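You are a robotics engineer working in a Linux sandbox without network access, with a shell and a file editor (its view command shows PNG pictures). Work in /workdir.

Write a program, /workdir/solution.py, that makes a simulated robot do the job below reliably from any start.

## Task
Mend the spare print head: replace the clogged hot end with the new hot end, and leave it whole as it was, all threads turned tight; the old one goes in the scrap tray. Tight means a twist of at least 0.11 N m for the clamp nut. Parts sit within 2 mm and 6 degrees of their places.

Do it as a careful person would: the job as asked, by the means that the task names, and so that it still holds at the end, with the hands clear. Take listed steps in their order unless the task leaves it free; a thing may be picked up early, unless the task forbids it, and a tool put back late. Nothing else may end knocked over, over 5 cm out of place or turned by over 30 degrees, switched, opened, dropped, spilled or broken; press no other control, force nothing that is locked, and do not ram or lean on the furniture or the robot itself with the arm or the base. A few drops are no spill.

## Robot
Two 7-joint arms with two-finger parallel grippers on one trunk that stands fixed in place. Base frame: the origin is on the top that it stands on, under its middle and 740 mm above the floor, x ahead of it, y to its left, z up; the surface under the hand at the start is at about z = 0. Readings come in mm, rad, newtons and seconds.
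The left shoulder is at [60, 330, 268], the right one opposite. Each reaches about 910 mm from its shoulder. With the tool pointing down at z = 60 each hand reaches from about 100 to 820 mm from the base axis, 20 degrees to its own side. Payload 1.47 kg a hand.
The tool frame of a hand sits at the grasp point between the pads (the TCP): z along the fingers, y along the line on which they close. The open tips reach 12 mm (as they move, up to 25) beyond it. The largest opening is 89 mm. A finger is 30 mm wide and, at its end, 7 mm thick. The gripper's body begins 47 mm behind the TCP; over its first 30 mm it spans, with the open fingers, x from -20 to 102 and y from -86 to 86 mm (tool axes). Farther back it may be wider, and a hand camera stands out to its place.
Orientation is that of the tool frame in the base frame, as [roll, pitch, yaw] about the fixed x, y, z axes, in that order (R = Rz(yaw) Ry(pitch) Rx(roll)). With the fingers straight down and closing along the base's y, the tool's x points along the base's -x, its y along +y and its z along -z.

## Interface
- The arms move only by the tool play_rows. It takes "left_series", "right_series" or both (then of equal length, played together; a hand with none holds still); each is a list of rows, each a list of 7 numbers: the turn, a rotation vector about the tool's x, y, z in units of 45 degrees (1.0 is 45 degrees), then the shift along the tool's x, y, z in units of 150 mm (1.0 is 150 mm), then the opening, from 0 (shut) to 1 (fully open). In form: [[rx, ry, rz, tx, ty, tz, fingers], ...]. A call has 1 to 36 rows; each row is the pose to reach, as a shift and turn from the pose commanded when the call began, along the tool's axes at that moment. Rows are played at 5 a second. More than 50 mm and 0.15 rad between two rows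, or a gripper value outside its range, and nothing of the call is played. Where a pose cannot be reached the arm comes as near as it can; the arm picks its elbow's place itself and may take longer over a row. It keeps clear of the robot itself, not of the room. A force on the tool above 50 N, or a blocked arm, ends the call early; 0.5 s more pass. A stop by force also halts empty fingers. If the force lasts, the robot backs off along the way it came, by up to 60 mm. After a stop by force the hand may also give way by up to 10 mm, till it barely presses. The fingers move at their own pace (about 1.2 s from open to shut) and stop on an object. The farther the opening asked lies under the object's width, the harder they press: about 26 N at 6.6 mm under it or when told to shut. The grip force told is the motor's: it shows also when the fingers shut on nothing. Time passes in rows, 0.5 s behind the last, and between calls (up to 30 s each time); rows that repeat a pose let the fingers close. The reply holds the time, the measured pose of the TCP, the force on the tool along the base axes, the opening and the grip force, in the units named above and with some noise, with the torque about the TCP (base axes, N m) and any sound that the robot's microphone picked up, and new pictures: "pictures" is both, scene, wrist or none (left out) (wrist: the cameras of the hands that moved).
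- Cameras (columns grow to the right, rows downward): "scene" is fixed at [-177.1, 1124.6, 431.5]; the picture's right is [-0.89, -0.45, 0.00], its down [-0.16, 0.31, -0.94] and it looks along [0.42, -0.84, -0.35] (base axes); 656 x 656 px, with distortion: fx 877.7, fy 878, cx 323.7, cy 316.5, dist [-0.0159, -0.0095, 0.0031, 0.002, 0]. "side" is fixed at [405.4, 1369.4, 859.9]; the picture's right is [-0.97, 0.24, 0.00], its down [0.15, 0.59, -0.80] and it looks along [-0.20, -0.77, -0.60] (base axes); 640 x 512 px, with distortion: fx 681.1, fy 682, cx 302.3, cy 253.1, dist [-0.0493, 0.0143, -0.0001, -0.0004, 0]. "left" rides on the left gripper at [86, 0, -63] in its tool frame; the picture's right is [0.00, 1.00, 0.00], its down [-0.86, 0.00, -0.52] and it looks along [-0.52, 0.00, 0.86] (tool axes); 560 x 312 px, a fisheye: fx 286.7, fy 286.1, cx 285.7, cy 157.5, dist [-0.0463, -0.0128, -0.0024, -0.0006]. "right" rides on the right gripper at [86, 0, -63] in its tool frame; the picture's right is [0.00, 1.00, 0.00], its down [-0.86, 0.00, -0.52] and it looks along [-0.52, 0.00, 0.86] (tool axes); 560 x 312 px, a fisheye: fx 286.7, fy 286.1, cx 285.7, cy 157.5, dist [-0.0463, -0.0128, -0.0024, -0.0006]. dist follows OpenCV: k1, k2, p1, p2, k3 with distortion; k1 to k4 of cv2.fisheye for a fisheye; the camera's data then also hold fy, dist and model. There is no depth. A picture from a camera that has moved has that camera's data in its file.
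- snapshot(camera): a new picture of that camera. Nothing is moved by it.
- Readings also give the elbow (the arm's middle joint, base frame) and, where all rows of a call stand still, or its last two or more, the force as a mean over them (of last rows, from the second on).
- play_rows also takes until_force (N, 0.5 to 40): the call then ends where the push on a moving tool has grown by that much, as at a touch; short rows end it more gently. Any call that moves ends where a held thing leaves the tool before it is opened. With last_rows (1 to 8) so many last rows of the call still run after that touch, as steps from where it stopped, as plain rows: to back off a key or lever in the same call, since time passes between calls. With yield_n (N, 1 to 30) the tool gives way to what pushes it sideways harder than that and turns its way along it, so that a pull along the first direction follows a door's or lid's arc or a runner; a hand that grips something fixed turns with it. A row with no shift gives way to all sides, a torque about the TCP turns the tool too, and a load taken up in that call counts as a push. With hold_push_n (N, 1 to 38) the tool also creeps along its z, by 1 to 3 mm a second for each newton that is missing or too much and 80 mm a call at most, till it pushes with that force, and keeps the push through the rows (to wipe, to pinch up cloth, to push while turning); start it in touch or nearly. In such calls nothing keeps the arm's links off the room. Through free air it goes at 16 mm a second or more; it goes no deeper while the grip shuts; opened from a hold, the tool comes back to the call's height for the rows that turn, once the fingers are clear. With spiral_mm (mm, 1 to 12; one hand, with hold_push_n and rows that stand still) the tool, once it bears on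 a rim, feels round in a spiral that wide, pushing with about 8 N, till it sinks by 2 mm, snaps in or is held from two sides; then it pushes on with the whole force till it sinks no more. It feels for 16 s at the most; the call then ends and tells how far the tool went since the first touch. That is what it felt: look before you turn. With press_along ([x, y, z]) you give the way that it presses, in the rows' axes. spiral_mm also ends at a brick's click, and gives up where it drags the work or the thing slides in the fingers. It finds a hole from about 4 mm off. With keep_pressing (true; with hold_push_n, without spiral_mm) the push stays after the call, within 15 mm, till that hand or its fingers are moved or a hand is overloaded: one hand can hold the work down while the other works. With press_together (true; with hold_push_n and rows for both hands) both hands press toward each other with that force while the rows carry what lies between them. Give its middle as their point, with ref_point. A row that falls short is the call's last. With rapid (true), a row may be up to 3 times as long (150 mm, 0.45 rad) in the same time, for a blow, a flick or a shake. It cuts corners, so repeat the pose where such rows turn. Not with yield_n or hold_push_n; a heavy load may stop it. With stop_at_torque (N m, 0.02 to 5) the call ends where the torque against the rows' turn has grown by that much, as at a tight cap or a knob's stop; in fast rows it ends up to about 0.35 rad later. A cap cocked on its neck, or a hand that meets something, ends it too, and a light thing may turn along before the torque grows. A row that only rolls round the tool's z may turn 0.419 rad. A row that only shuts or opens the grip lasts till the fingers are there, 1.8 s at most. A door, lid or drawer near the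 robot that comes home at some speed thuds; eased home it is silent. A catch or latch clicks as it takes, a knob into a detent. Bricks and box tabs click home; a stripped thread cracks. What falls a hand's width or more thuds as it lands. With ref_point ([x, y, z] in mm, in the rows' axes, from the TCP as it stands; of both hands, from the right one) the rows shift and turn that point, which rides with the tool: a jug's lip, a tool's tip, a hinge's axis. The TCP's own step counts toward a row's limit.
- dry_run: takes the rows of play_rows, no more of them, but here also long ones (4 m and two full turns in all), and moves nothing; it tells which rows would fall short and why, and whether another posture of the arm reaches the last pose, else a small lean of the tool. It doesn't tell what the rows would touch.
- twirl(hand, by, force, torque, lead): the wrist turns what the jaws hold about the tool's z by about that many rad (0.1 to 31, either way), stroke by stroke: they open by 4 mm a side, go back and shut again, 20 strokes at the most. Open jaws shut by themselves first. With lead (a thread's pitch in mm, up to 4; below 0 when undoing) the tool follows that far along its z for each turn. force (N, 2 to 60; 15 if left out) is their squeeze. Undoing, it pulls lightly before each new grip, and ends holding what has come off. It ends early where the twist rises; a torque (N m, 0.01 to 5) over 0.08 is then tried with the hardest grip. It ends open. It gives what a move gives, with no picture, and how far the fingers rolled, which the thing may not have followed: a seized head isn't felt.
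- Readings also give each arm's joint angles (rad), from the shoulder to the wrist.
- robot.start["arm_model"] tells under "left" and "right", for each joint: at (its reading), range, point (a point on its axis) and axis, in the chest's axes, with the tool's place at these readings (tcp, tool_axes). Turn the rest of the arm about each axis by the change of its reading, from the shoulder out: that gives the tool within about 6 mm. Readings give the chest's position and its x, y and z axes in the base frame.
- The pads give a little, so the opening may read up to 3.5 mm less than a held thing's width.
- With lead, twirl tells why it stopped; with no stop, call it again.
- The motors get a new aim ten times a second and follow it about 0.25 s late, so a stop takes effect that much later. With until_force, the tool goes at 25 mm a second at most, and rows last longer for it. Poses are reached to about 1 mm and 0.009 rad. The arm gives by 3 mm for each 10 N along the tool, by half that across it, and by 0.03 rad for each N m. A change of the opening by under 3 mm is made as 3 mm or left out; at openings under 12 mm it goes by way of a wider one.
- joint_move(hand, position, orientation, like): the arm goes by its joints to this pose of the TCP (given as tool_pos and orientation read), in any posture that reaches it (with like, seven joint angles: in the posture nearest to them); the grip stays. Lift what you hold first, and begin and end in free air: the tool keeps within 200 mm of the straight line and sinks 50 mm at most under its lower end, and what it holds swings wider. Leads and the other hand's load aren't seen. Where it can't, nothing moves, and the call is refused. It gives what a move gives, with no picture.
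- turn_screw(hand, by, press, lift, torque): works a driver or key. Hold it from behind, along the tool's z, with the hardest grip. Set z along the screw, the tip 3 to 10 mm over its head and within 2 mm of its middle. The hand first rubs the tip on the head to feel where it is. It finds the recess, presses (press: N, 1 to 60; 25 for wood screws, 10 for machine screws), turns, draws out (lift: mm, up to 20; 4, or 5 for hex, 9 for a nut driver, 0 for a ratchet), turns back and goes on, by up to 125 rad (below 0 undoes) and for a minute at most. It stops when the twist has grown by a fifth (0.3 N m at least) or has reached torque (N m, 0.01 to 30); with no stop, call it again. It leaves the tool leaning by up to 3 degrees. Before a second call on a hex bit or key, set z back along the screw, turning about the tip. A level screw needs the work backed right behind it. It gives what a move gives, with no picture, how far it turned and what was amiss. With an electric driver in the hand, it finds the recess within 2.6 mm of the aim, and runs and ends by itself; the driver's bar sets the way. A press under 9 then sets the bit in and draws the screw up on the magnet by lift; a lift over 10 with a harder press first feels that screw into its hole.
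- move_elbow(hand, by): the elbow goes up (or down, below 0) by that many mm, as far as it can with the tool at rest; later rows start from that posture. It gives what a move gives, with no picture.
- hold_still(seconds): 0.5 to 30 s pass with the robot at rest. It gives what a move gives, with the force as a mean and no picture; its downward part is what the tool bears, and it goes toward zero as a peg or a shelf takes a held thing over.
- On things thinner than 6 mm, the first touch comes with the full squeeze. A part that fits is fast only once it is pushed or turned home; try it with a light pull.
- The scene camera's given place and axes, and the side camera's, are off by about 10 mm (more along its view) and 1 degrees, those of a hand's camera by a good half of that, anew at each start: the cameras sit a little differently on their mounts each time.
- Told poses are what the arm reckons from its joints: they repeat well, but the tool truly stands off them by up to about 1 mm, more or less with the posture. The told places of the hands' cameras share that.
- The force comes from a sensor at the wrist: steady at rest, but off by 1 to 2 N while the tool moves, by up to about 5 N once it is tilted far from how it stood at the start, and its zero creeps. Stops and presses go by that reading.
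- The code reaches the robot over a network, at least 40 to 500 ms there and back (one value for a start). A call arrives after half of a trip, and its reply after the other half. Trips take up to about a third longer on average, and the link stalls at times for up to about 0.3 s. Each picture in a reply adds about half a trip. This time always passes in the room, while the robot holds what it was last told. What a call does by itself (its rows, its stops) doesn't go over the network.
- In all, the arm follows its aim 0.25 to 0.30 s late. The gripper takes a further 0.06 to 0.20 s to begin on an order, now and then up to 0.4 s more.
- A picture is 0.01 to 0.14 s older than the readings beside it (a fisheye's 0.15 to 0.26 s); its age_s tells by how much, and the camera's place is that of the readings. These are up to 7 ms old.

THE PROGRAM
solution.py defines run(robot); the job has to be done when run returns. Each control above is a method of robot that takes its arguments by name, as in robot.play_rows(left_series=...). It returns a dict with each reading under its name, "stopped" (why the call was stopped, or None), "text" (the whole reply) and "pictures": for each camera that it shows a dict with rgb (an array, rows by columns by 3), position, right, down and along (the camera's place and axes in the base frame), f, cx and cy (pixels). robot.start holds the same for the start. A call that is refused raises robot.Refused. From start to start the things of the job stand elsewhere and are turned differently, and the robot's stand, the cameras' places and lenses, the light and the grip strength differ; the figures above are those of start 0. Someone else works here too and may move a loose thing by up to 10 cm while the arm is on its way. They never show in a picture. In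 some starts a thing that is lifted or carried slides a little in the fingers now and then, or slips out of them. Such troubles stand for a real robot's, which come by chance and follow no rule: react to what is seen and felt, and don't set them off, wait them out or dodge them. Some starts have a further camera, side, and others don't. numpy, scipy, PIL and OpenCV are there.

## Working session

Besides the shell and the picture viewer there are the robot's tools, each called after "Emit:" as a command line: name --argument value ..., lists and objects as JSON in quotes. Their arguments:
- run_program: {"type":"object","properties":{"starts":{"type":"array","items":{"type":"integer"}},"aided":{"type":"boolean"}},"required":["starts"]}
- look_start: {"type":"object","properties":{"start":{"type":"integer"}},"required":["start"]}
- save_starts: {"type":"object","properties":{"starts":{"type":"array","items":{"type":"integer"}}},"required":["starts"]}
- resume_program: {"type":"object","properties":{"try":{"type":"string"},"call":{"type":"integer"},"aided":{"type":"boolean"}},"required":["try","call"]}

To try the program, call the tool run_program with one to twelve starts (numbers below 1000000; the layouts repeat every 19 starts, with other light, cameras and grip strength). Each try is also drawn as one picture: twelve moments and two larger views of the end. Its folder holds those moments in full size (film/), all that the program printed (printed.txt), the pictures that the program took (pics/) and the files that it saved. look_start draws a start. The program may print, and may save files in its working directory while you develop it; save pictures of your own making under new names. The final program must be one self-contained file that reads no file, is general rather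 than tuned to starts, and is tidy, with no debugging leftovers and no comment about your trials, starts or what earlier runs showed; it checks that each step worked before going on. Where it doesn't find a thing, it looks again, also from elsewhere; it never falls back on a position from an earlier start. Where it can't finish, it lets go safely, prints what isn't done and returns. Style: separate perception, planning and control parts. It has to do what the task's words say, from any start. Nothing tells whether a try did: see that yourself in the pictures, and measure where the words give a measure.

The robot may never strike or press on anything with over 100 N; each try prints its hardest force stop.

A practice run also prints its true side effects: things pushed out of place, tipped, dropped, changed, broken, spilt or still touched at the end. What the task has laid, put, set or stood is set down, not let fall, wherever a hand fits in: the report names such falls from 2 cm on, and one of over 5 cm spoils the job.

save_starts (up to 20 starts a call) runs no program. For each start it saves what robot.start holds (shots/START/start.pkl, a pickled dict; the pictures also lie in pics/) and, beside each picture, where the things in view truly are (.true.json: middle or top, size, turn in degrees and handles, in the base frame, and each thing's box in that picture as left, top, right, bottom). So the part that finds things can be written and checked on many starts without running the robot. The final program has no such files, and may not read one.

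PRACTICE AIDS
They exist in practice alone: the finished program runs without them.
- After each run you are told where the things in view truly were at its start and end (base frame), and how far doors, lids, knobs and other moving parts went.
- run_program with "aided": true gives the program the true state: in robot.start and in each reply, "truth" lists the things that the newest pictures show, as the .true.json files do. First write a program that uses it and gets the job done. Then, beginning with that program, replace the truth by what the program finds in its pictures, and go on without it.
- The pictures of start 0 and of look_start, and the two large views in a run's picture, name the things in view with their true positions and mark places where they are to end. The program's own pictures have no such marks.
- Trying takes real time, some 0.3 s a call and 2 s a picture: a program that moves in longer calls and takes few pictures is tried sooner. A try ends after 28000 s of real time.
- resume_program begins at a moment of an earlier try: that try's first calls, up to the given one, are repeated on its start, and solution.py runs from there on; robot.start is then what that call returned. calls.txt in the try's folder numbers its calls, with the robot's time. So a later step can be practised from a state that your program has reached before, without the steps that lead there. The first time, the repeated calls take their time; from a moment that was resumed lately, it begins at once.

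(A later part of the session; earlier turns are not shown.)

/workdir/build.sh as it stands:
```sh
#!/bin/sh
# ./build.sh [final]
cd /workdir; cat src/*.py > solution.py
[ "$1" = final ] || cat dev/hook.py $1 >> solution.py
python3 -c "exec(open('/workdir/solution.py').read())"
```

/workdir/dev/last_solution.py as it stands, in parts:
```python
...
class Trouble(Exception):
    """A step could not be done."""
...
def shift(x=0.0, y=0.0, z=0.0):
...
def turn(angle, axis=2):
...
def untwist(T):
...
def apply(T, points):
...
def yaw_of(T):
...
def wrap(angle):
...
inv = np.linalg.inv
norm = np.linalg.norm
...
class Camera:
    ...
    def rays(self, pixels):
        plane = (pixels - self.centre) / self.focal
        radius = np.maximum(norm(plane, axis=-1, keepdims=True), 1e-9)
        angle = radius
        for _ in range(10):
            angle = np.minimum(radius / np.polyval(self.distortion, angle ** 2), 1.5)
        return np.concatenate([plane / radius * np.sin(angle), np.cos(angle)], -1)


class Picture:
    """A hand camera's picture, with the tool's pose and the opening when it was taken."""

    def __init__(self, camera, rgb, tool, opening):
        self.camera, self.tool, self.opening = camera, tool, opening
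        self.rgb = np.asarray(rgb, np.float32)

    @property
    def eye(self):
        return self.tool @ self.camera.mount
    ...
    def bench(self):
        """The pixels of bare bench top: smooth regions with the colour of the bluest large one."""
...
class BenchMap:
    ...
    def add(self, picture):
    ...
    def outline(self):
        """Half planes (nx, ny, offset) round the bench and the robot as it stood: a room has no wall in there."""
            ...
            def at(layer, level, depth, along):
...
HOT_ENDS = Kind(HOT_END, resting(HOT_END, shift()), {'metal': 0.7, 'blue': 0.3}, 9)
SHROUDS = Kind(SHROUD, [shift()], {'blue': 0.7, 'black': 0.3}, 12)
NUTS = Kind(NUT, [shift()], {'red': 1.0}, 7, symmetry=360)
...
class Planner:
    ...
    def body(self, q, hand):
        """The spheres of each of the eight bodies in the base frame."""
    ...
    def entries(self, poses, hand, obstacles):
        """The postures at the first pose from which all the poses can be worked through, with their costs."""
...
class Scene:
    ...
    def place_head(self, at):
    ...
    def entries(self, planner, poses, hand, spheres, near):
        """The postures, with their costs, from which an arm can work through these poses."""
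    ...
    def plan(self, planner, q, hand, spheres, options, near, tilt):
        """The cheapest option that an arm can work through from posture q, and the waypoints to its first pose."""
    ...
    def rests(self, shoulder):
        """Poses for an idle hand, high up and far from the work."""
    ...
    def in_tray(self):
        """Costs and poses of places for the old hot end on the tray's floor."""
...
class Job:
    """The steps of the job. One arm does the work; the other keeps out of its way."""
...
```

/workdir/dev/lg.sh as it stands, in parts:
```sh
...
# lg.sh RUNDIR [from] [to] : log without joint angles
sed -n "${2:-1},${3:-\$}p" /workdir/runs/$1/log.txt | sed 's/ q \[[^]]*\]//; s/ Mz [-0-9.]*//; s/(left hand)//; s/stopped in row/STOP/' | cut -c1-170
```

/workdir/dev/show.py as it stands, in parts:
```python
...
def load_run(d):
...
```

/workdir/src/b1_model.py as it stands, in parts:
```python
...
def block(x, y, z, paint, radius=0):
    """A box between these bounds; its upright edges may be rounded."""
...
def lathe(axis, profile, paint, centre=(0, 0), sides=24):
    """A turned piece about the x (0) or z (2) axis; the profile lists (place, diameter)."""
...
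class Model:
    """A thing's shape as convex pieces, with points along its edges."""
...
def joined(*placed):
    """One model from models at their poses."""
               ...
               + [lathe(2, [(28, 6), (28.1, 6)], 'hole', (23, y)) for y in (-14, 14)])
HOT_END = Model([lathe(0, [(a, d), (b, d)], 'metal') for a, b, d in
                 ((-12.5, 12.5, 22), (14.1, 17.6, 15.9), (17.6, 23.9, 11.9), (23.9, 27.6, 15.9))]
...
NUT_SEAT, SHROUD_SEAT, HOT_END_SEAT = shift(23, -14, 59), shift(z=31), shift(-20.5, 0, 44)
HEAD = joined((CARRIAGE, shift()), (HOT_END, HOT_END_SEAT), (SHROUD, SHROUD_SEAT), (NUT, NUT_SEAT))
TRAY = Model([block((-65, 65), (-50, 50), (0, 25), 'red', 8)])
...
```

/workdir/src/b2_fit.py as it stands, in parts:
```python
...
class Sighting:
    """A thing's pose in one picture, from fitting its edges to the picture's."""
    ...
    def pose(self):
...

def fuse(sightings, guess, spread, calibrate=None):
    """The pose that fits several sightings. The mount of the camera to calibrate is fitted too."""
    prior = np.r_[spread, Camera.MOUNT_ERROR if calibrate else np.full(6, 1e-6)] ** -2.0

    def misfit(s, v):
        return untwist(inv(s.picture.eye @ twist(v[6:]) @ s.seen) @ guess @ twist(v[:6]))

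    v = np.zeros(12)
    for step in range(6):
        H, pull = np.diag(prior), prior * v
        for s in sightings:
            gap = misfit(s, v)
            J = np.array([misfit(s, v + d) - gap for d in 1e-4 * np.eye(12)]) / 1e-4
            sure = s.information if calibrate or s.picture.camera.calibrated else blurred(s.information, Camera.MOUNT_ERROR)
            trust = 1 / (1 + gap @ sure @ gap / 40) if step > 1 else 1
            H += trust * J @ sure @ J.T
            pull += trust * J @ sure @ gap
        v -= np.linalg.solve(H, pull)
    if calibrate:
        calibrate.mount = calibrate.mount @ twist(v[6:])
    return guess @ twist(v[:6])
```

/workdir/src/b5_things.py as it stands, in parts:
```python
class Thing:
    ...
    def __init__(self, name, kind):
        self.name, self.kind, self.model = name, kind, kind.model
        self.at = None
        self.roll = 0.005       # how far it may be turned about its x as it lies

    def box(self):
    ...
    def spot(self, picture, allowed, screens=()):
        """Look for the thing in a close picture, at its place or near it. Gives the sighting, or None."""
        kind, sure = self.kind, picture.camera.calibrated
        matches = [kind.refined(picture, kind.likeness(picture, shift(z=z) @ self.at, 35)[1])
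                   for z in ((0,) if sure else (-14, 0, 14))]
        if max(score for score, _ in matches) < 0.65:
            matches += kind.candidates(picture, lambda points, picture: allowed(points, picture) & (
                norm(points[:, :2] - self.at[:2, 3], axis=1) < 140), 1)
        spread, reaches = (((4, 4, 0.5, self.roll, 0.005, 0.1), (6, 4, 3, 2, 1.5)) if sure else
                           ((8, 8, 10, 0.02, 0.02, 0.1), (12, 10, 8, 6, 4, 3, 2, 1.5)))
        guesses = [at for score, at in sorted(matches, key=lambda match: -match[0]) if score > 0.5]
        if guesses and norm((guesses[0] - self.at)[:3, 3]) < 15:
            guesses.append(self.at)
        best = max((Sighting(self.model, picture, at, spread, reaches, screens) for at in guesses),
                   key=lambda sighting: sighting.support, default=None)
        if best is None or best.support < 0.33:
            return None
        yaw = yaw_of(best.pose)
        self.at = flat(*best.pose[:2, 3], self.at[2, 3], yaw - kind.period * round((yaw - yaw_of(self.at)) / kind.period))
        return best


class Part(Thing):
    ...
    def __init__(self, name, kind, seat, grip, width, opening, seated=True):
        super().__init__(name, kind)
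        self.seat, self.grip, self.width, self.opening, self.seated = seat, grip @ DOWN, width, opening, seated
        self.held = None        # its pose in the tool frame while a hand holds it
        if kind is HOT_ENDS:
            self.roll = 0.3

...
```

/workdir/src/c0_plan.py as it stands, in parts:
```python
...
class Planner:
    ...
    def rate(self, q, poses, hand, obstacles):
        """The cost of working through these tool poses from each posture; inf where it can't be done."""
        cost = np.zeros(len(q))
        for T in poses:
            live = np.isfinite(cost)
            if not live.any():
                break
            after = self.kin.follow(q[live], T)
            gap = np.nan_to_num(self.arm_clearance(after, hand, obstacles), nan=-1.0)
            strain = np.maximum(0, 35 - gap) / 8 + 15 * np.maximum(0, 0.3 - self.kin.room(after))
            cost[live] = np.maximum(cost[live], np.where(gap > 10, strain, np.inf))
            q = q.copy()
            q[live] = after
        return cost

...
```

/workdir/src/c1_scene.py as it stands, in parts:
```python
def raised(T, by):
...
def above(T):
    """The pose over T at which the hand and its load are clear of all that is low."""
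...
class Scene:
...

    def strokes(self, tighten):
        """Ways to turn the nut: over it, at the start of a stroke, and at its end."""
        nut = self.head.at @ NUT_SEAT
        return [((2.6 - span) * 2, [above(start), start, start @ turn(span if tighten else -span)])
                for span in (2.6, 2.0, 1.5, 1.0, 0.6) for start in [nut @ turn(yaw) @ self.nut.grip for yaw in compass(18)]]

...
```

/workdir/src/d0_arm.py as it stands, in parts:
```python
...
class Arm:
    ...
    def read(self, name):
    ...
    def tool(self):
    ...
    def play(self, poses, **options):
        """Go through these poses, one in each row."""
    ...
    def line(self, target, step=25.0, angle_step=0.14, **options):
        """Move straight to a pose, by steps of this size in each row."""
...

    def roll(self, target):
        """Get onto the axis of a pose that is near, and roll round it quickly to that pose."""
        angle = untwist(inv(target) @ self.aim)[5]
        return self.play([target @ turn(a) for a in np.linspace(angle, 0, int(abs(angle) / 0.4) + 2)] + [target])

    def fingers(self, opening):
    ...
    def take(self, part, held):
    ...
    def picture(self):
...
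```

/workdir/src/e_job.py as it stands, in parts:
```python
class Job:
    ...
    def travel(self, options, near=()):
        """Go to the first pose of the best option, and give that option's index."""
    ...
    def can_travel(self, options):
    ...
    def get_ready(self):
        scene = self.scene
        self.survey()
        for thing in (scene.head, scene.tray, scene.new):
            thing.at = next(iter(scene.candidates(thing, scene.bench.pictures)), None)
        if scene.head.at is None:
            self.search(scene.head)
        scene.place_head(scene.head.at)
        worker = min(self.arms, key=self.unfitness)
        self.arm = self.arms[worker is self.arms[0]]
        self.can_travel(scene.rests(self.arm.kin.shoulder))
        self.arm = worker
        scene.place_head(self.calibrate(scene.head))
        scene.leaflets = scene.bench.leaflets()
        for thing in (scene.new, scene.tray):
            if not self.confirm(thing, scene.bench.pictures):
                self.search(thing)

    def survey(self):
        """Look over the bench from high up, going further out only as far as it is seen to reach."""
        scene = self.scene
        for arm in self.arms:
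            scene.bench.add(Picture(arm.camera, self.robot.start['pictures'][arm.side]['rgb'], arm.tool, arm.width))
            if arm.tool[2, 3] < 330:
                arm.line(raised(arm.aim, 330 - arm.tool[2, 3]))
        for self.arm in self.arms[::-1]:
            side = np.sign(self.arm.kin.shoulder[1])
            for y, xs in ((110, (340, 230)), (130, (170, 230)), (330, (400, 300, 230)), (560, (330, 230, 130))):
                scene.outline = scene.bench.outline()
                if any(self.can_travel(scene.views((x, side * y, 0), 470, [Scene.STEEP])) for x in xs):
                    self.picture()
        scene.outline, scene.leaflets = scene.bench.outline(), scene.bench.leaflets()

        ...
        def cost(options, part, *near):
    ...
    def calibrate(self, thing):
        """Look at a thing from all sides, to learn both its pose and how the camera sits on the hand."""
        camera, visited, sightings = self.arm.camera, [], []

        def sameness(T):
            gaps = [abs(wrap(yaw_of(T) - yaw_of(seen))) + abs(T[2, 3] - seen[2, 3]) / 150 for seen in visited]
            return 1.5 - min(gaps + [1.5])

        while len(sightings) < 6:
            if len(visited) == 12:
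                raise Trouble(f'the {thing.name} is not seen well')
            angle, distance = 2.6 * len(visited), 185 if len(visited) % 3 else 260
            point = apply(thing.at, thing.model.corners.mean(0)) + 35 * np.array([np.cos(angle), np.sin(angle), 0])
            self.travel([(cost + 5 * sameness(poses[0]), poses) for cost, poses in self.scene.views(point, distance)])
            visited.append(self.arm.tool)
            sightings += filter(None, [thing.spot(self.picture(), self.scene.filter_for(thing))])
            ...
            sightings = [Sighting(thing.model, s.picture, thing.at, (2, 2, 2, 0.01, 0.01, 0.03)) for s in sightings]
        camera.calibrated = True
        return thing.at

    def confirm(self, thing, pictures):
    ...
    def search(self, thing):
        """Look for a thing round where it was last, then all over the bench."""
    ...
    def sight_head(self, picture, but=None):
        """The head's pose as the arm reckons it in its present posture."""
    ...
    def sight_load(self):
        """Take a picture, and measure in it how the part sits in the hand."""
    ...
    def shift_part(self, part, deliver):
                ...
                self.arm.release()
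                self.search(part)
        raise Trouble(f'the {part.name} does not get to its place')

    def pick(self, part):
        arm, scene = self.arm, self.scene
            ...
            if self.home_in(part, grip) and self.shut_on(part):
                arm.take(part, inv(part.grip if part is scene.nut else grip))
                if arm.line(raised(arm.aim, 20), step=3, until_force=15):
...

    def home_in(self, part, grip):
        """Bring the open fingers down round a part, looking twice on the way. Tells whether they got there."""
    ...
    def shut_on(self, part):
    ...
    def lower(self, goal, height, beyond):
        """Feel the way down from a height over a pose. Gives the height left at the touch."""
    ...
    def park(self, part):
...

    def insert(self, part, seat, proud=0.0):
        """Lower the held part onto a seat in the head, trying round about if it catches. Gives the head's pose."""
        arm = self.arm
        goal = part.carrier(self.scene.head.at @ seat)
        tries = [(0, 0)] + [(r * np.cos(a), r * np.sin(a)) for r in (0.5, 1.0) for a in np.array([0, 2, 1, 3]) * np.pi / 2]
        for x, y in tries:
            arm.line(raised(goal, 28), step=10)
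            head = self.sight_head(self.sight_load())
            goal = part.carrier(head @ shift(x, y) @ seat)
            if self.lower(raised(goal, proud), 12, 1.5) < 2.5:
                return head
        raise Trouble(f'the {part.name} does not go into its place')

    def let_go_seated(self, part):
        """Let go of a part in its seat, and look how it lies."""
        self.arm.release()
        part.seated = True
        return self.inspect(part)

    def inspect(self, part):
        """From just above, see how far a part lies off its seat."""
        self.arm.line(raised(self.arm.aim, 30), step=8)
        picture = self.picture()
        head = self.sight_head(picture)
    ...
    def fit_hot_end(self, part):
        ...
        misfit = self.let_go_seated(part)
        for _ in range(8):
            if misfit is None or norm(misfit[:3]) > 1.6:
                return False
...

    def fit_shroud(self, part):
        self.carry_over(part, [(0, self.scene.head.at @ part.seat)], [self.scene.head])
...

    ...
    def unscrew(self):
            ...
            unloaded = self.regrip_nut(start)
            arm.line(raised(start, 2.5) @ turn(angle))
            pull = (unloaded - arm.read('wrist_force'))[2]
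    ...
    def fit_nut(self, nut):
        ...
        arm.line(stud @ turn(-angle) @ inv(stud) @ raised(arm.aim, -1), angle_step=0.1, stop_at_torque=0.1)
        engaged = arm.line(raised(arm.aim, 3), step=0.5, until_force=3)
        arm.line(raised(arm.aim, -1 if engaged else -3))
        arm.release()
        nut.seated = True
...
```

View /workdir/v/a.png

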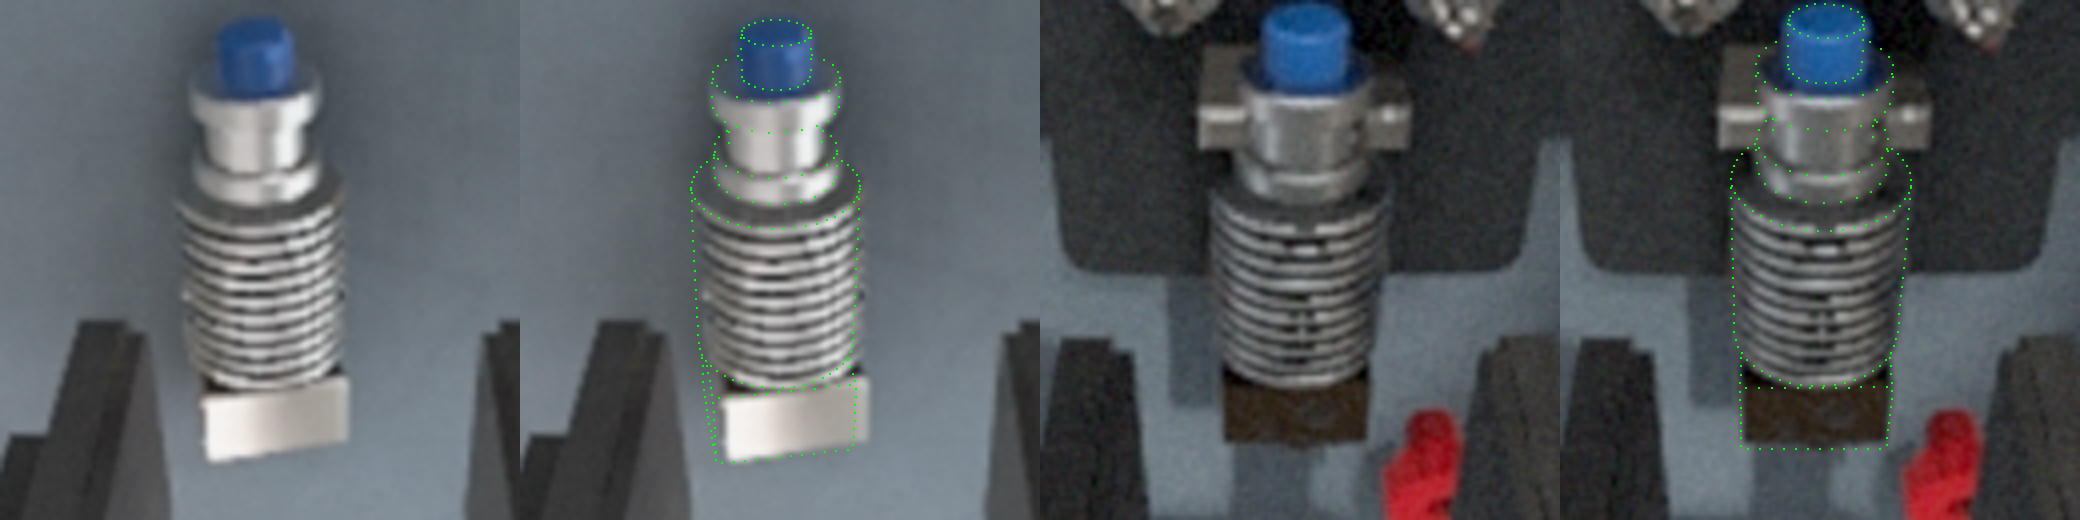

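```bash
cd /workdir && python3 - <<'EOF'
import re
def sub(f,a,b):
    s=open('src/'+f).read(); assert s.count(a)==1,(f,a,s.count(a)); open('src/'+f,'w').write(s.replace(a,b))
s=open('src/b1_model.py').read()
i=s.index('HOT_END = Model('); j=s.index('HEAD = joined(')
s=s[:i]+'''HEAT_SINK = Model([lathe(0, [(a, d), (b, d)], 'metal') for a, b, d in
                   ((-12.3, 12.6, 21.7), (14.2, 17.9, 15.6), (17.9, 24, 11.7), (24, 27.9, 15.6))]
                  + [lathe(0, [(27.9, 8.3), (33.5, 8.3)], 'blue')])
HEATER = Model([block((-27.3, -15.5), (-9.9, 9.9), (-7.9, 7.9), 'metal')])
HOT_END = joined((HEAT_SINK, shift()), (HEATER, shift()))
NUT_SEAT, SHROUD_SEAT, HOT_END_SEAT = shift(23, -14, 59), shift(z=31), shift(-20.4, 0, 44)
'''+s[j:]
open('src/b1_model.py','w').write(s)
s=open('src/b5_things.py').read()
i=s.index("        if kind is HOT_ENDS:\n            self.roll")
s=s[:i]+'''        self.body = HEAT_SINK if kind is HOT_ENDS else kind.model       # what looks the same however it is rolled

    def spheres(self):
        """The held part as spheres in the tool frame."""
        corners = self.model.corners[ConvexHull(self.model.corners).vertices]
        corners = corners[np.unique((corners / 8).round(), axis=0, return_index=True)[1]]
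        return np.c_[apply(self.held, corners), np.full(len(corners), 3)]

    def carrier(self, place):
        """The tool pose that has the held part at a place."""
        return place @ inv(self.held)

    def measure_held(self, picture):
        """Where the part sits between the fingers, which it may have slid in. Tells whether the picture bears that out."""
        spread, expected = (2, 0.5, 3, 0.005, 0.07, 0.015), picture.tool @ self.held
        best = Sighting(self.body, picture, expected, spread, reaches=(8, 6, 4, 3, 2, 1.5))
        for x, z, pitch in itertools.product((0, -4, 4), (0, 4, 8), (0, -0.2, 0.2)) if best.support < 0.55 else ():
            guess = picture.tool @ shift(x, 0, z + 18) @ turn(pitch, 1) @ shift(z=-18) @ self.held
            other = Sighting(self.body, picture, guess, spread, reaches=(6, 4, 3, 2, 1.5))
            if other.support > best.support + 0.04:
                best = other
        self.held = inv(picture.tool) @ best.pose
        return best.support > 0.4

    def misfit(self, picture, head, screens):
        """How far the part lies off its seat, as a shift and a turn; None if it isn't seen there."""
        seat = head @ self.seat
        spread = {NUTS: (0.2, 0.2, 3, 0.02, 0.02, 0.001), HOT_ENDS: (2, 1, 3, 0.001, 0.05, 0.03),
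                  SHROUDS: (2, 2, 3, 0.05, 0.05, 0.05)}[self.kind]
        best = clearest(Sighting(self.body, picture, seat @ shift(z=z), spread, screens=screens) for z in (0, 3, 6))
        if best.support < 0.4:
            return None
        misfit = untwist(inv(seat) @ best.pose)
        if self.kind is HOT_ENDS:
            misfit[3] = heater_roll(picture, best.pose)
        return misfit


def heater_roll(picture, at):
    """How far the heater block of a hot end is turned about its axis; it looks the same after half a turn."""
    def fit(roll):
        return Sighting(HEATER, picture, at @ turn(roll, 0), (1, 0.4, 0.5, 0.1, 0.003, 0.003), (3, 2, 1.5), [(HEAT_SINK, at)])

    best = clearest(fit(roll) for roll in np.arange(-9, 9) * np.pi / 18)
    for _ in range(2):
        best = fit(untwist(inv(at) @ best.pose)[3])
    return wrap(2 * untwist(inv(at) @ best.pose)[3]) / 2


'''
s=s.replace("        self.roll = 0.005       # how far it may be turned about its x as it lies\n","")
s=s.replace("(4, 4, 0.5, self.roll, 0.005, 0.1)","(4, 4, 0.5, 0.3 if kind is HOT_ENDS else 0.005, 0.005, 0.1)")
s=s.replace('''        best = max((Sighting(self.model, picture, at, spread, reaches, screens) for at in guesses),
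                   key=lambda sighting: sighting.support, default=None)
''','''        best = clearest(Sighting(self.model, picture, at, spread, reaches, screens) for at in guesses)
''')
open('src/b5_things.py','w').write(s)
sub('b2_fit.py','def fuse(','''def clearest(sightings):
    return max(sightings, key=lambda sighting: sighting.support, default=None)


def fuse(''')
sub('d0_arm.py','    def roll(self, target):','''    def rub(self, target):
        """Slide slowly to a place, at whatever height keeps a light push downward."""
        way = (target - self.aim)[:3, 3] * (1, 1, 0)
        shares = np.minimum(1, np.arange(1, 27) * 0.25 / (norm(way) + 0.01))
        self.play([pose(way * share) @ self.aim for share in shares[:max(10, (shares < 1).sum() + 1)]], hold_push_n=3)
        self.aim = raised(self.aim, (self.tool - self.aim)[2, 3] - 0.8)

    def roll(self, target):''')
sub('c1_scene.py','    def strokes(self, tighten):','''    def rollings(self, part, roll):
        """Ways to roll a hot end back in its fork: over it, gripping it at a lean, and leaning the other way."""
        leans = [(a, a - np.clip(roll, -span, span)) for span in (0.44, 0.2)
                 for a in np.clip(roll, -span, span) * np.array([0.5, 0, 1])]
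        return [(10 * abs(roll - a + b) + abs(a + b), [above(start), start, end]) for a, b in leans if max(abs(a), abs(b)) < 0.23
                for start, end in [[part.at @ turn(lean, 0) @ shift(z=1.5) @ part.grip for lean in (a, b)]]]

    def strokes(self, tighten):''')
s=open('src/e_job.py').read()
s=s.replace("arm.take(part, inv(part.grip if part is scene.nut else grip))","arm.take(part, inv(part.grip))")
i=s.index("    def insert(self"); j=s.index("    def let_go_seated")
s=s[:i]+'''    def insert(self, part, seat, proud=0.0):
        """Lower the held part onto a seat in the head, feeling for the way in if it catches. Gives the head's pose."""
        goal = part.carrier(self.scene.head.at @ seat)
        for aside in (0, 0, 0.8, -0.8, 0, 1.5, -1.5):
            self.arm.line(raised(goal, 28), step=10)
            head = self.sight_head(self.sight_load())
            goal = raised(part.carrier(head @ shift(y=aside) @ seat), proud)
            if self.lower(goal, 12, 1.5) < 2.5 or self.slide_in(head[:3, 0]) - goal[2, 3] < 2:
                return head
        raise Trouble(f'the {part.name} does not go into its place')

    def slide_in(self, along):
        """Slide the part to and fro on the rim that it rests on until it sinks. Gives the tool's height then."""
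        arm = self.arm
        start, level = arm.aim, arm.tool[2, 3]
        for way in (-1.5, 1.5, -3, 3):
            arm.rub(pose(way * along) @ start)
            if arm.tool[2, 3] < level - 1:
                arm.rub(arm.tool)
                break
        return arm.tool[2, 3]

'''+s[j:]
i=s.index("        for _ in range(8):\n            if misfit is None"); j=s.index("    def fit_shroud")
s=s[:i]+'''        for _ in range(10):
            if misfit is None or norm(misfit[:3]) > 1.8:
                return False
            if abs(misfit[3]) < 0.055:
                return True
            options = self.scene.rollings(part, misfit[3])
            _, start, end = options[self.travel(options, [self.scene.head])][1]
            if self.home_in(part, inv(part.at) @ start) and self.shut_on(part):
                self.arm.line(self.arm.aim @ inv(start) @ end, angle_step=0.04)
                self.arm.fingers(part.opening)
            misfit = self.inspect(part)
        raise Trouble(f'the {part.name} does not turn square')

'''+s[j:]
s=s.replace("arm.line(raised(start, 2.5) @ turn(angle))","arm.line(raised(start, 3.2) @ turn(angle))")
open('src/e_job.py','w').write(s)
EOF
grep -n "fit_nut" -A32 runs/017_start0/log.txt | sed 's/ q \[[^]]*\]//; s/(left hand)//; s/stopped in row/STOP/' | cut -c1-160 | head -34
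```

```text
324: fit_nut clamp_nut -> True 
325-  reach_over_nut  -> [(-0.00 0.00 38.50 | 180.0 0.0 40.0),2.60] 
326-   travel [90] [print_head] -> 2
327-  measure_held pic48 -> True [-1.15, 0.05, -0.47, -0.07, 1.32, -0.01] sup 0.70
328-  insert clamp_nut (23.00 -14.00 59.00 | 0.0 0.0 40.0) -> (230.00 369.95 -0.21 | 0.0 0.0 -0.0) 
329-   #335 t665 p3 [253.3, 356.3, 126.0] yaw 40 w 20.7 F [-0.5, 0.1, -0.3] Mz 0.04  err [0.1, 0.2, 0.0]
330-   measure_held pic49 -> True [-0.3, 0.11, 0.03, -0.2, 0.36, 0.02] sup 0.65
331-   sight_head pic49 -> (230.00 369.95 -0.21 | 0.0 0.0 -0.0) 
332-   lower (253.20 355.79 102.26 | -179.8 -0.4 40.0) 12 1.50 -> 0.04 
333-    #338 t668 p2 {'until': 6}[252.8, 356.1, 114.6] yaw 40 w 20.7 F [-0.7, -0.1, -0.2] Mz 0.04  err [-0.4, 0.3, 0.3]
334-    #339 t674 p24 {'until': 3.5}[253.5, 355.9, 102.3] yaw 40 w 20.7 F [-0.8, 0.1, 0.2] Mz 0.04 STOP 22 : force err [0.3, 0.1, 1.5]
335-  #340 t680 p27 {'stop_': 0.1}[252.6, 355.6, 101.7] yaw -109 w 20.7 F [-1.1, 0.1, -0.1] Mz 0.03  err [-0.1, -0.4, 0.4]
336-  #341 t682 p7 {'until': 3}[252.7, 355.6, 101.7] yaw -109 w 20.7 F [-1.2, -0.2, -0.2] Mz 0.05 STOP 5 : force err [-0.0, -0.4, -2.6]
337-  #342 t683 p2 [252.7, 355.6, 101.7] yaw -109 w 20.7 F [-1.5, -0.3, 2.9] Mz 0.06  err [-0.0, -0.4, 1.0]
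338-  #343 t684 p2 [252.8, 355.7, 100.8] yaw -109 w 31.2 F [-0.7, 0.0, -0.3] Mz 0.03  err [0.1, -0.3, 0.1]
339-  regrip_nut (253.00 355.95 97.28 | -180.0 0.0 40.0) -> [-0.7, 0.0, -0.2] 
340-   #344 t687 p9 [253.0, 356.0, 97.7] yaw 40 w 31.2 F [-0.7, 0.0, -0.2] Mz 0.03  err [0.0, 0.1, 0.4]
341-   shut_on clamp_nut -> True 
342-    #345 t689 p2 [253.2, 355.7, 97.7] yaw 40 w 21.3 F [0.3, -1.2, -0.2] Mz 0.04  err [0.2, -0.2, 0.4]
343-  #346 t697 p20 {'stop_': 0.07}[252.9, 355.5, 97.2] yaw -109 w 21.3 F [-3.6, -1.0, 0.6] Mz 0.03  err [-0.1, -0.4, 0.4]
344-  regrip_nut (253.00 355.95 97.28 | -180.0 0.0 40.0) -> [-0.6, -0.1, -0.4] 
345-   #347 t698 p2 [253.7, 356.1, 97.2] yaw -109 w 30.8 F [-0.7, 0.1, -0.4] Mz 0.03  err [0.7, 0.2, 0.4]
346-   #348 t701 p9 [253.1, 356.5, 97.9] yaw 40 w 30.4 F [-0.6, -0.1, -0.4] Mz 0.04  err [0.1, 0.6, 0.6]
347-   shut_on clamp_nut -> True 
348-    #349 t703 p2 [253.5, 356.2, 98.0] yaw 40 w 20.7 F [0.8, -2.2, -0.2] Mz 0.04  err [0.5, 0.3, 0.7]
349-  #350 t708 p20 {'stop_': 0.07}[252.9, 355.6, 97.4] yaw -109 w 20.7 F [-2.9, -2.3, 1.2] Mz 0.05  err [-0.1, -0.3, 0.6]
350-  regrip_nut (253.00 355.95 97.28 | -180.0 0.0 40.0) -> [-0.5, 0.0, -0.2] 
351-   #351 t710 p2 [253.5, 355.9, 97.3] yaw -109 w 30.8 F [-0.6, -0.1, -0.3] Mz 0.03  err [0.5, -0.0, 0.5]
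352-   #352 t713 p9 [253.3, 356.2, 97.1] yaw 40 w 30.8 F [-0.5, 0.0, -0.2] Mz 0.04  err [0.3, 0.3, -0.2]
353-   shut_on clamp_nut -> True 
354-    #353 t714 p2 [253.4, 356.1, 97.2] yaw 40 w 20.7 F [0.0, -0.8, 0.0] Mz 0.04  err [0.4, 0.2, -0.1]
355-  #354 t720 p20 {'stop_': 0.07}[252.9, 355.4, 96.5] yaw -109 w 20.7 F [-1.8, -4.2, 1.2] Mz 0.04  err [-0.1, -0.5, -0.3]
356-  regrip_nut (253.00 355.95 97.28 | -180.0 0.0 40.0) -> [-0.7, -0.1, -0.3] 
```

```bash
cd /workdir && python3 - <<'EOF'
s=open('src/c1_scene.py').read()
i=s.index("        leans = [(a, a - np.clip"); j=s.index("    def strokes(")
s=s[:i]+'''        options = []
        for span, share in itertools.product((0.44, 0.2), (0.5, 0, 1)):
            by = np.clip(roll, -span, span)
            start, end = (part.at @ turn(by * k, 0) @ shift(z=1.5) @ part.grip for k in (share, share - 1))
            if abs(by) * max(share, 1 - share) < 0.23:
                options.append((10 * abs(roll - by) + abs(share - 0.5), [above(start), start, end]))
        return options

'''+s[j:]
open('src/c1_scene.py','w').write(s)
s=open('src/e_job.py').read()
s=s.replace('''        engaged = arm.line(raised(arm.aim, 3), step=0.5, until_force=3)
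        arm.line(raised(arm.aim, -1 if engaged else -3))
''','')
open('src/e_job.py','w').write(s)
EOF
grep -n "travel\|unfit" runs/017_start7/log.txt | sed 's/\[\[.*\]\]/../' | cut -c1-140 | tail -22; cat dev/feas.py | head -50
```

```text
11:  travel [12] -> 5 q [-0.75, -0.85, 0.97, 1.85, 0.47, 2.3, 2.71]
12:  travel [12] -> 3 q [-0.83, -0.7, 0.91, 2.04, -0.0, 1.55, 1.53]
13:  travel [12] -> 4 q [-1.01, -0.49, 0.59, 2.1, -0.27, 1.49, 1.64]
14: unfitness  -> 7.36 
15: unfitness  -> 6.71 
16: travel [96] -> 58 q [-1.33, -0.16, 0.25, 1.65, 0.04, 1.64, 2.06]
18:  travel [36] -> 11 q [0.18, -0.35, 1.0, 2.27, 0.33, 1.09, 1.52]
20:  travel [36] -> 1 q [0.15, -0.09, 1.35, 2.3, 0.12, 0.86, 0.9]
22:  travel [36] -> 4 q [0.38, -0.31, 1.01, 2.45, 0.34, 0.89, -0.95]
24:  travel [36] -> 7 q [0.44, -0.28, 1.01, 2.24, 0.27, 1.07, -2.37]
26:  travel [36] -> 21 q [0.14, 0.56, 1.5, 2.12, -0.55, 1.3, -2.77]
28:  travel [36] -> 6 q [-0.1, 0.51, 1.61, 2.25, -0.61, 1.0, -1.27]
31:  travel [36] -> 18 q [-0.04, 0.62, 1.67, 2.33, -0.48, 0.92, -1.19]
34:  travel [36] -> 33 q [-0.12, 1.41, 1.88, 2.39, -0.87, 2.01, -2.3]
40:   travel [90] [print_head] -> 11 q [-0.04, 0.76, 1.67, 2.28, -0.85, 1.14, 1.42]
140:   travel [240] [] -> 12 q [-0.06, 1.3, 1.75, 2.08, -1.25, 1.59, -1.1]
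153:  travel .. [print_head] -> 0 q [-0.06, 1.22, 1.79, 2.27, -1.17, 1.51, -0.91]
166:   travel [240] [] -> 28 q [0.2, 1.23, 1.62, 1.77, -1.22, 1.55, -1.17]
179:  travel .. [print_head] -> 0 q [-0.08, 1.24, 1.79, 2.27, -1.18, 1.52, -0.92]
192:   travel [36] [scrap_tray] !! OutOfReach('no clear way for the arm')
196:   travel [240] [] -> 10 q [-0.69, 0.21, 1.74, 2.35, -0.27, 0.85, -0.34]
206: travel [36] -> 5 q [-0.56, 0.09, 2.19, 2.12, -0.08, 1.07, -0.95]
exec(open('lib.py').read())
def truth_of(n):
    L={}
    for f in glob.glob(f'/workdir/shots/{n}/pics/*.true.json')+glob.glob(f'/workdir/shots/{n+19}/pics/*.true.json'):
        d=json.load(open(f))
        for t in (d if isinstance(d,list) else d['things']):
            if 'centre' in t: L[(t['name'],tuple(t['centre'][:2]))]=t
    return list(L.values())
def between(*P):
    out=[P[0]]
    for a,b in zip(P,P[1:]):
        w=untwist(inv(a)@b); n=int(max(norm(w[:3])/50,norm(w[3:])/.27))+1; out+=[a@twist(w*k/n) for k in range(1,n+1)]
    return out
up=lambda T:shift(z=135-T[2,3])@T
for n in range(19):
    st=pickle.load(open(f'/workdir/shots/{n}/start.pkl','rb'))
    class Rb: start=st
    arms=[Arm(Rb,s) for s in('left','right')]; tr=truth_of(n); g=lambda nm:[t for t in tr if t['name']==nm]
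    LF=[flat(*t['centre'][:2],0,np.radians(t['yaw']+90))@shift(-96.5) for t in g('leaflet')]
    if n in(7,15,18): LF=[flat(-150,146,0,np.pi)@shift(-96.5)]
    boxes=[(T@LEAN@shift(33,0,153),np.array([37,214,157])) for T in LF]
    if not g('fan shroud'): print(n,'no head'); continue
    t=g('fan shroud')[0]; H=flat(*t['centre'][:2],0,np.radians(t['yaw']+90))@shift(2)
    t=g('new hot end')[0]; N=flat(*t['centre'],np.radians(t['yaw']+90))
    t=(g('scrap tray') or [dict(centre=(35,-155,0),yaw=53)])[0]; TR=flat(*t['centre'][:2],15,np.radians(t['yaw']))
    out=f'{n:2d}'
    for a,o in(arms,arms[::-1]):
        sp=o.planner.body(o.q,o.hand)[0]; eq=np.array([[1,0,-2000.]])
        tall=Obstacles(85,eq,boxes,sp); low=Obstacles(-100,eq,boxes,sp)
        def c(P,op):
            P=between(*P); hand=hand_spheres(op); gap=low.clearance(np.array(P),hand).min()
            if gap<3: return 99
            q,k=a.planner.entries(P,hand,tall); return min(k.min()+max(0,20-gap)/5,99) if len(k) else 99
        f=lambda T,op:c([up(T),T],op)
        r=[f(H@shift(-14,0,68)@turn(k*np.pi)@DOWN,60) for k in(0,1)]+[f(H@shift(-20.5,0,62.5)@turn(k*np.pi)@DOWN,36) for k in(0,1)]+[f(N@shift(z=18.5)@turn(k*np.pi)@DOWN,36) for k in(0,1)]
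        r+=[min(f(TR@shift(z=18.5)@turn(k*np.pi)@DOWN,36) for k in(0,1))]
        nut=lambda y:H@shift(23,-14,97)@turn(y)@DOWN; span=0
        if min(r[:2])<99:
          for s in(150,120,90,60):
            best=min(c([up(nut(y)),nut(y),nut(y+np.radians(s))],30) for y in np.arange(24)*np.pi/12)
            if best<3: span=s; break
        out+=f' | {a.side[0]} '+' '.join('  - ' if v>50 else f'{v:4.1f}' for v in r)+f' {span:3d}'
    print(out,flush=True)
```

```bash
cd /workdir && cat > dev/t19.py <<'EOF'
exec(open('/workdir/dev/hot.py').read())
P,D=load_run('017_start7'); st=D['start']
class Rb: start=st
job=Job(Rb); sc=job.scene
for p in P[:7]: sc.bench.add(p)
sc.outline=sc.bench.outline(); sc.leaflets=D['leaflets']
for t in [sc.head,sc.tray,*sc.parts]: t.at=P[24].l['at'][t.name]; print(t.name,t.at[:3,3],np.degrees(yaw_of(t.at)).round())
sc.nut.seated=sc.shroud.seated=sc.old.seated=False
L,R=job.arms; part=sc.old; part.held=inv(part.grip); R.load=part
ql=np.array([-1.33,-0.16,0.25,1.65,0.04,1.64,2.06]); q=np.array([-0.08,1.24,1.79,2.27,-1.18,1.52,-0.92])
sp=np.vstack(L.planner.body(ql,L.hand))
options=[(c,[above(T),T]) for c,pl in sc.in_tray() for T in [part.carrier(pl)]]
for c,ps in options[:12]:
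    qq,cc=sc.entries(R.planner,ps,R.hand,sp,[sc.tray]); print(round(c,1),len(qq),qq[cc.argmin()] if len(qq) else '',cc.min().round(1) if len(qq) else '')
for tilt in (.5,.8,1.1):
    t0=time.time()
    try: print(tilt,sc.plan(R.planner,q,R.hand,sp,options,[sc.tray],tilt),time.time()-t0)
    except OutOfReach as e: print(tilt,e,time.time()-t0)
print(R.kin.low,R.kin.high)
EOF
python3 dev/t19.py
```

```text
print head [119.62  79.23  -0.  ] -180.0
scrap tray [ 119.84 -119.94    0.  ] 93.0
clamp nut [220.75 110.58   0.  ] -180.0
fan shroud [206.53 189.76   0.  ] -180.0
clogged hot end [140.09  79.87  44.11] 180.0
new hot end [39.45 94.64 10.91] -175.0
0.0 33 [ 2.71  1.11 -2.03  2.68 -2.18 -1.35  1.51] 0.0
0.5 0  
0.9 30 [ 2.72  1.08 -2.03  2.67 -2.19 -1.32  0.48] 0.0
1.0 33 [ 2.71  1.11 -2.03  2.68 -2.18 -1.35 -0.06] 0.0
0.9 32 [ 2.74  1.05 -2.03  2.67 -2.2  -1.3  -0.54] 0.0
0.5 10 [ 2.72  1.08 -2.03  2.67 -2.19 -1.32 -1.09] 0.0
0.0 17 [ 2.71  1.11 -2.03  2.68 -2.18 -1.35 -1.63] 0.0
0.5 32 [ 2.74  1.05 -2.03  2.67 -2.2  -1.3  -2.11] 0.0
0.9 32 [-0.38 -1.    1.11  2.66 -2.23 -1.26 -2.6 ] 0.0
1.0 19 [ 0.05 -0.46  0.96  2.57 -2.66 -0.91 -2.54] 0.0
0.9 25 [ 2.74  1.05 -2.03  2.67 -2.2  -1.3   2.6 ] 0.0
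0.5 32 [ 2.72  1.08 -2.03  2.67 -2.19 -1.32  2.05] 0.0
0.5 no clear way for the arm 8.085659503936768
0.8 no clear way for the arm 9.730459928512573
1.1 no clear way for the arm 7.830075979232788
[-3.05 -2.02 -3.05 -0.05 -3.05 -1.66 -3.05] [3.05 2.06 3.05 3.16 3.05 3.11 3.05]
```

```bash
cd /workdir && python3 - <<'EOF'
def sub(f,a,b):
    s=open('src/'+f).read(); assert s.count(a)==1,(f,a,s.count(a)); open('src/'+f,'w').write(s.replace(a,b))
sub('c0_plan.py',"""            cost[live] = np.maximum(cost[live], np.where(gap > 10""","""            strain += 4 * (after[:, 5] < 0)         # a wrist that is bent backward is hard to get to
            cost[live] = np.maximum(cost[live], np.where(gap > 10""")
sub('e_job.py',"""        worker = min(self.arms, key=self.unfitness)
        self.arm = self.arms[worker is self.arms[0]]
        self.can_travel(scene.rests(self.arm.kin.shoulder))
        self.arm = worker
        scene.place_head(self.calibrate(scene.head))
""","""        self.arm = max(self.arms, key=self.unfitness)
        self.change_hands()
""")
sub('e_job.py',"""    def survey(self):""","""    def change_hands(self):
        \"\"\"Set down what is held, go out of the way and let the other arm take over.\"\"\"
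        scene = self.scene
        if self.arm.load:
            self.park(self.arm.load)
        self.can_travel(scene.rests(self.arm.kin.shoulder))
        self.arm = self.other
        if not self.arm.camera.calibrated:
            self.calibrate(scene.head if scene.nut.seated else scene.shroud)
            scene.place_head(scene.head.at)

    def survey(self):""")
sub('e_job.py',"""        camera.calibrated = True
        return thing.at
""","""        camera.calibrated = True
""")
sub('e_job.py',"""                self.search(part)
        raise Trouble(f'the {part.name} does not get to its place')""","""                self.search(part)
            except OutOfReach:
                self.change_hands()
        raise Trouble(f'the {part.name} does not get to its place')""")
EOF
cat > dev/sum.py <<'EOF'
import sys,glob,re
for d in sorted(glob.glob(f'/workdir/runs/{sys.argv[1]}_start*'),key=lambda s:int(s.split('start')[1])):
    L=open(d+'/log.txt').read().split('\n'); ev=[]
    for i,l in enumerate(L):
        s=l.strip(); w=s.split(' ')
        if s.startswith('unfitness'): ev.append('u'+s.split('->')[1].strip())
        elif s.startswith(('search','change_hands')): ev.append(f'{i+1}:'+' '.join(w[:2]).replace(' ->',''))
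        elif s.startswith('slide_in'): ev.append(f'{i+1}:slide')
        elif s.startswith(('fit_','home_in','shut_on','set_down')) and '-> False' in s: ev.append(f'{i+1}:{w[0]}({w[1]})F')
        elif s.startswith('inspect'): ev.append('i'+s.split('->')[-1].strip().replace(' ',''))
        if '!!' in s and not (i+1<len(L) and any('!!' in x and len(x)-len(x.lstrip())>len(l)-len(l.lstrip()) for x in L[i+1:i+1+next((k for k,x in enumerate(L[i+1:]) if len(x)-len(x.lstrip())<=len(l)-len(l.lstrip())),0)])):
            if not s.startswith('travel') or 'OutOfReach' not in s or '[' in s.split(']',1)[1][:4]: ev.append(f'{i+1}:{w[0]}!{s.split("!!")[1].strip()[:44]}')
    n=sum(l.strip().startswith('lower') for l in L)
    print(d.split('start')[1],f'low{n}',' '.join(ev))
EOF
./build.sh && python3 -c "import solution" && python3 dev/sum.py 017
```

```text
0 low8 u6.13 u22.38 199:pick!Slipped('the new hot end slipped out of the  213:search new_end i[-0.17,0.09,-0.09,-6.67,1.13,0.12] i[0.17,0.1,0.15,2.53,0.67,-0.27] i[-0.03,0.11,-0.03,1.54,0.83,-0.24] i[-0.03,-0.19,0.05,-0.69,0.52,0.45] i[0.02,-0.01,0.82,-0.99,0.89,0.29]
5 low13 u3.20 u17.62 218:insert!Trouble('the new hot end does not go into it
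7 low3 u7.36 u6.71 192:travel!OutOfReach('no clear way for the arm')
```

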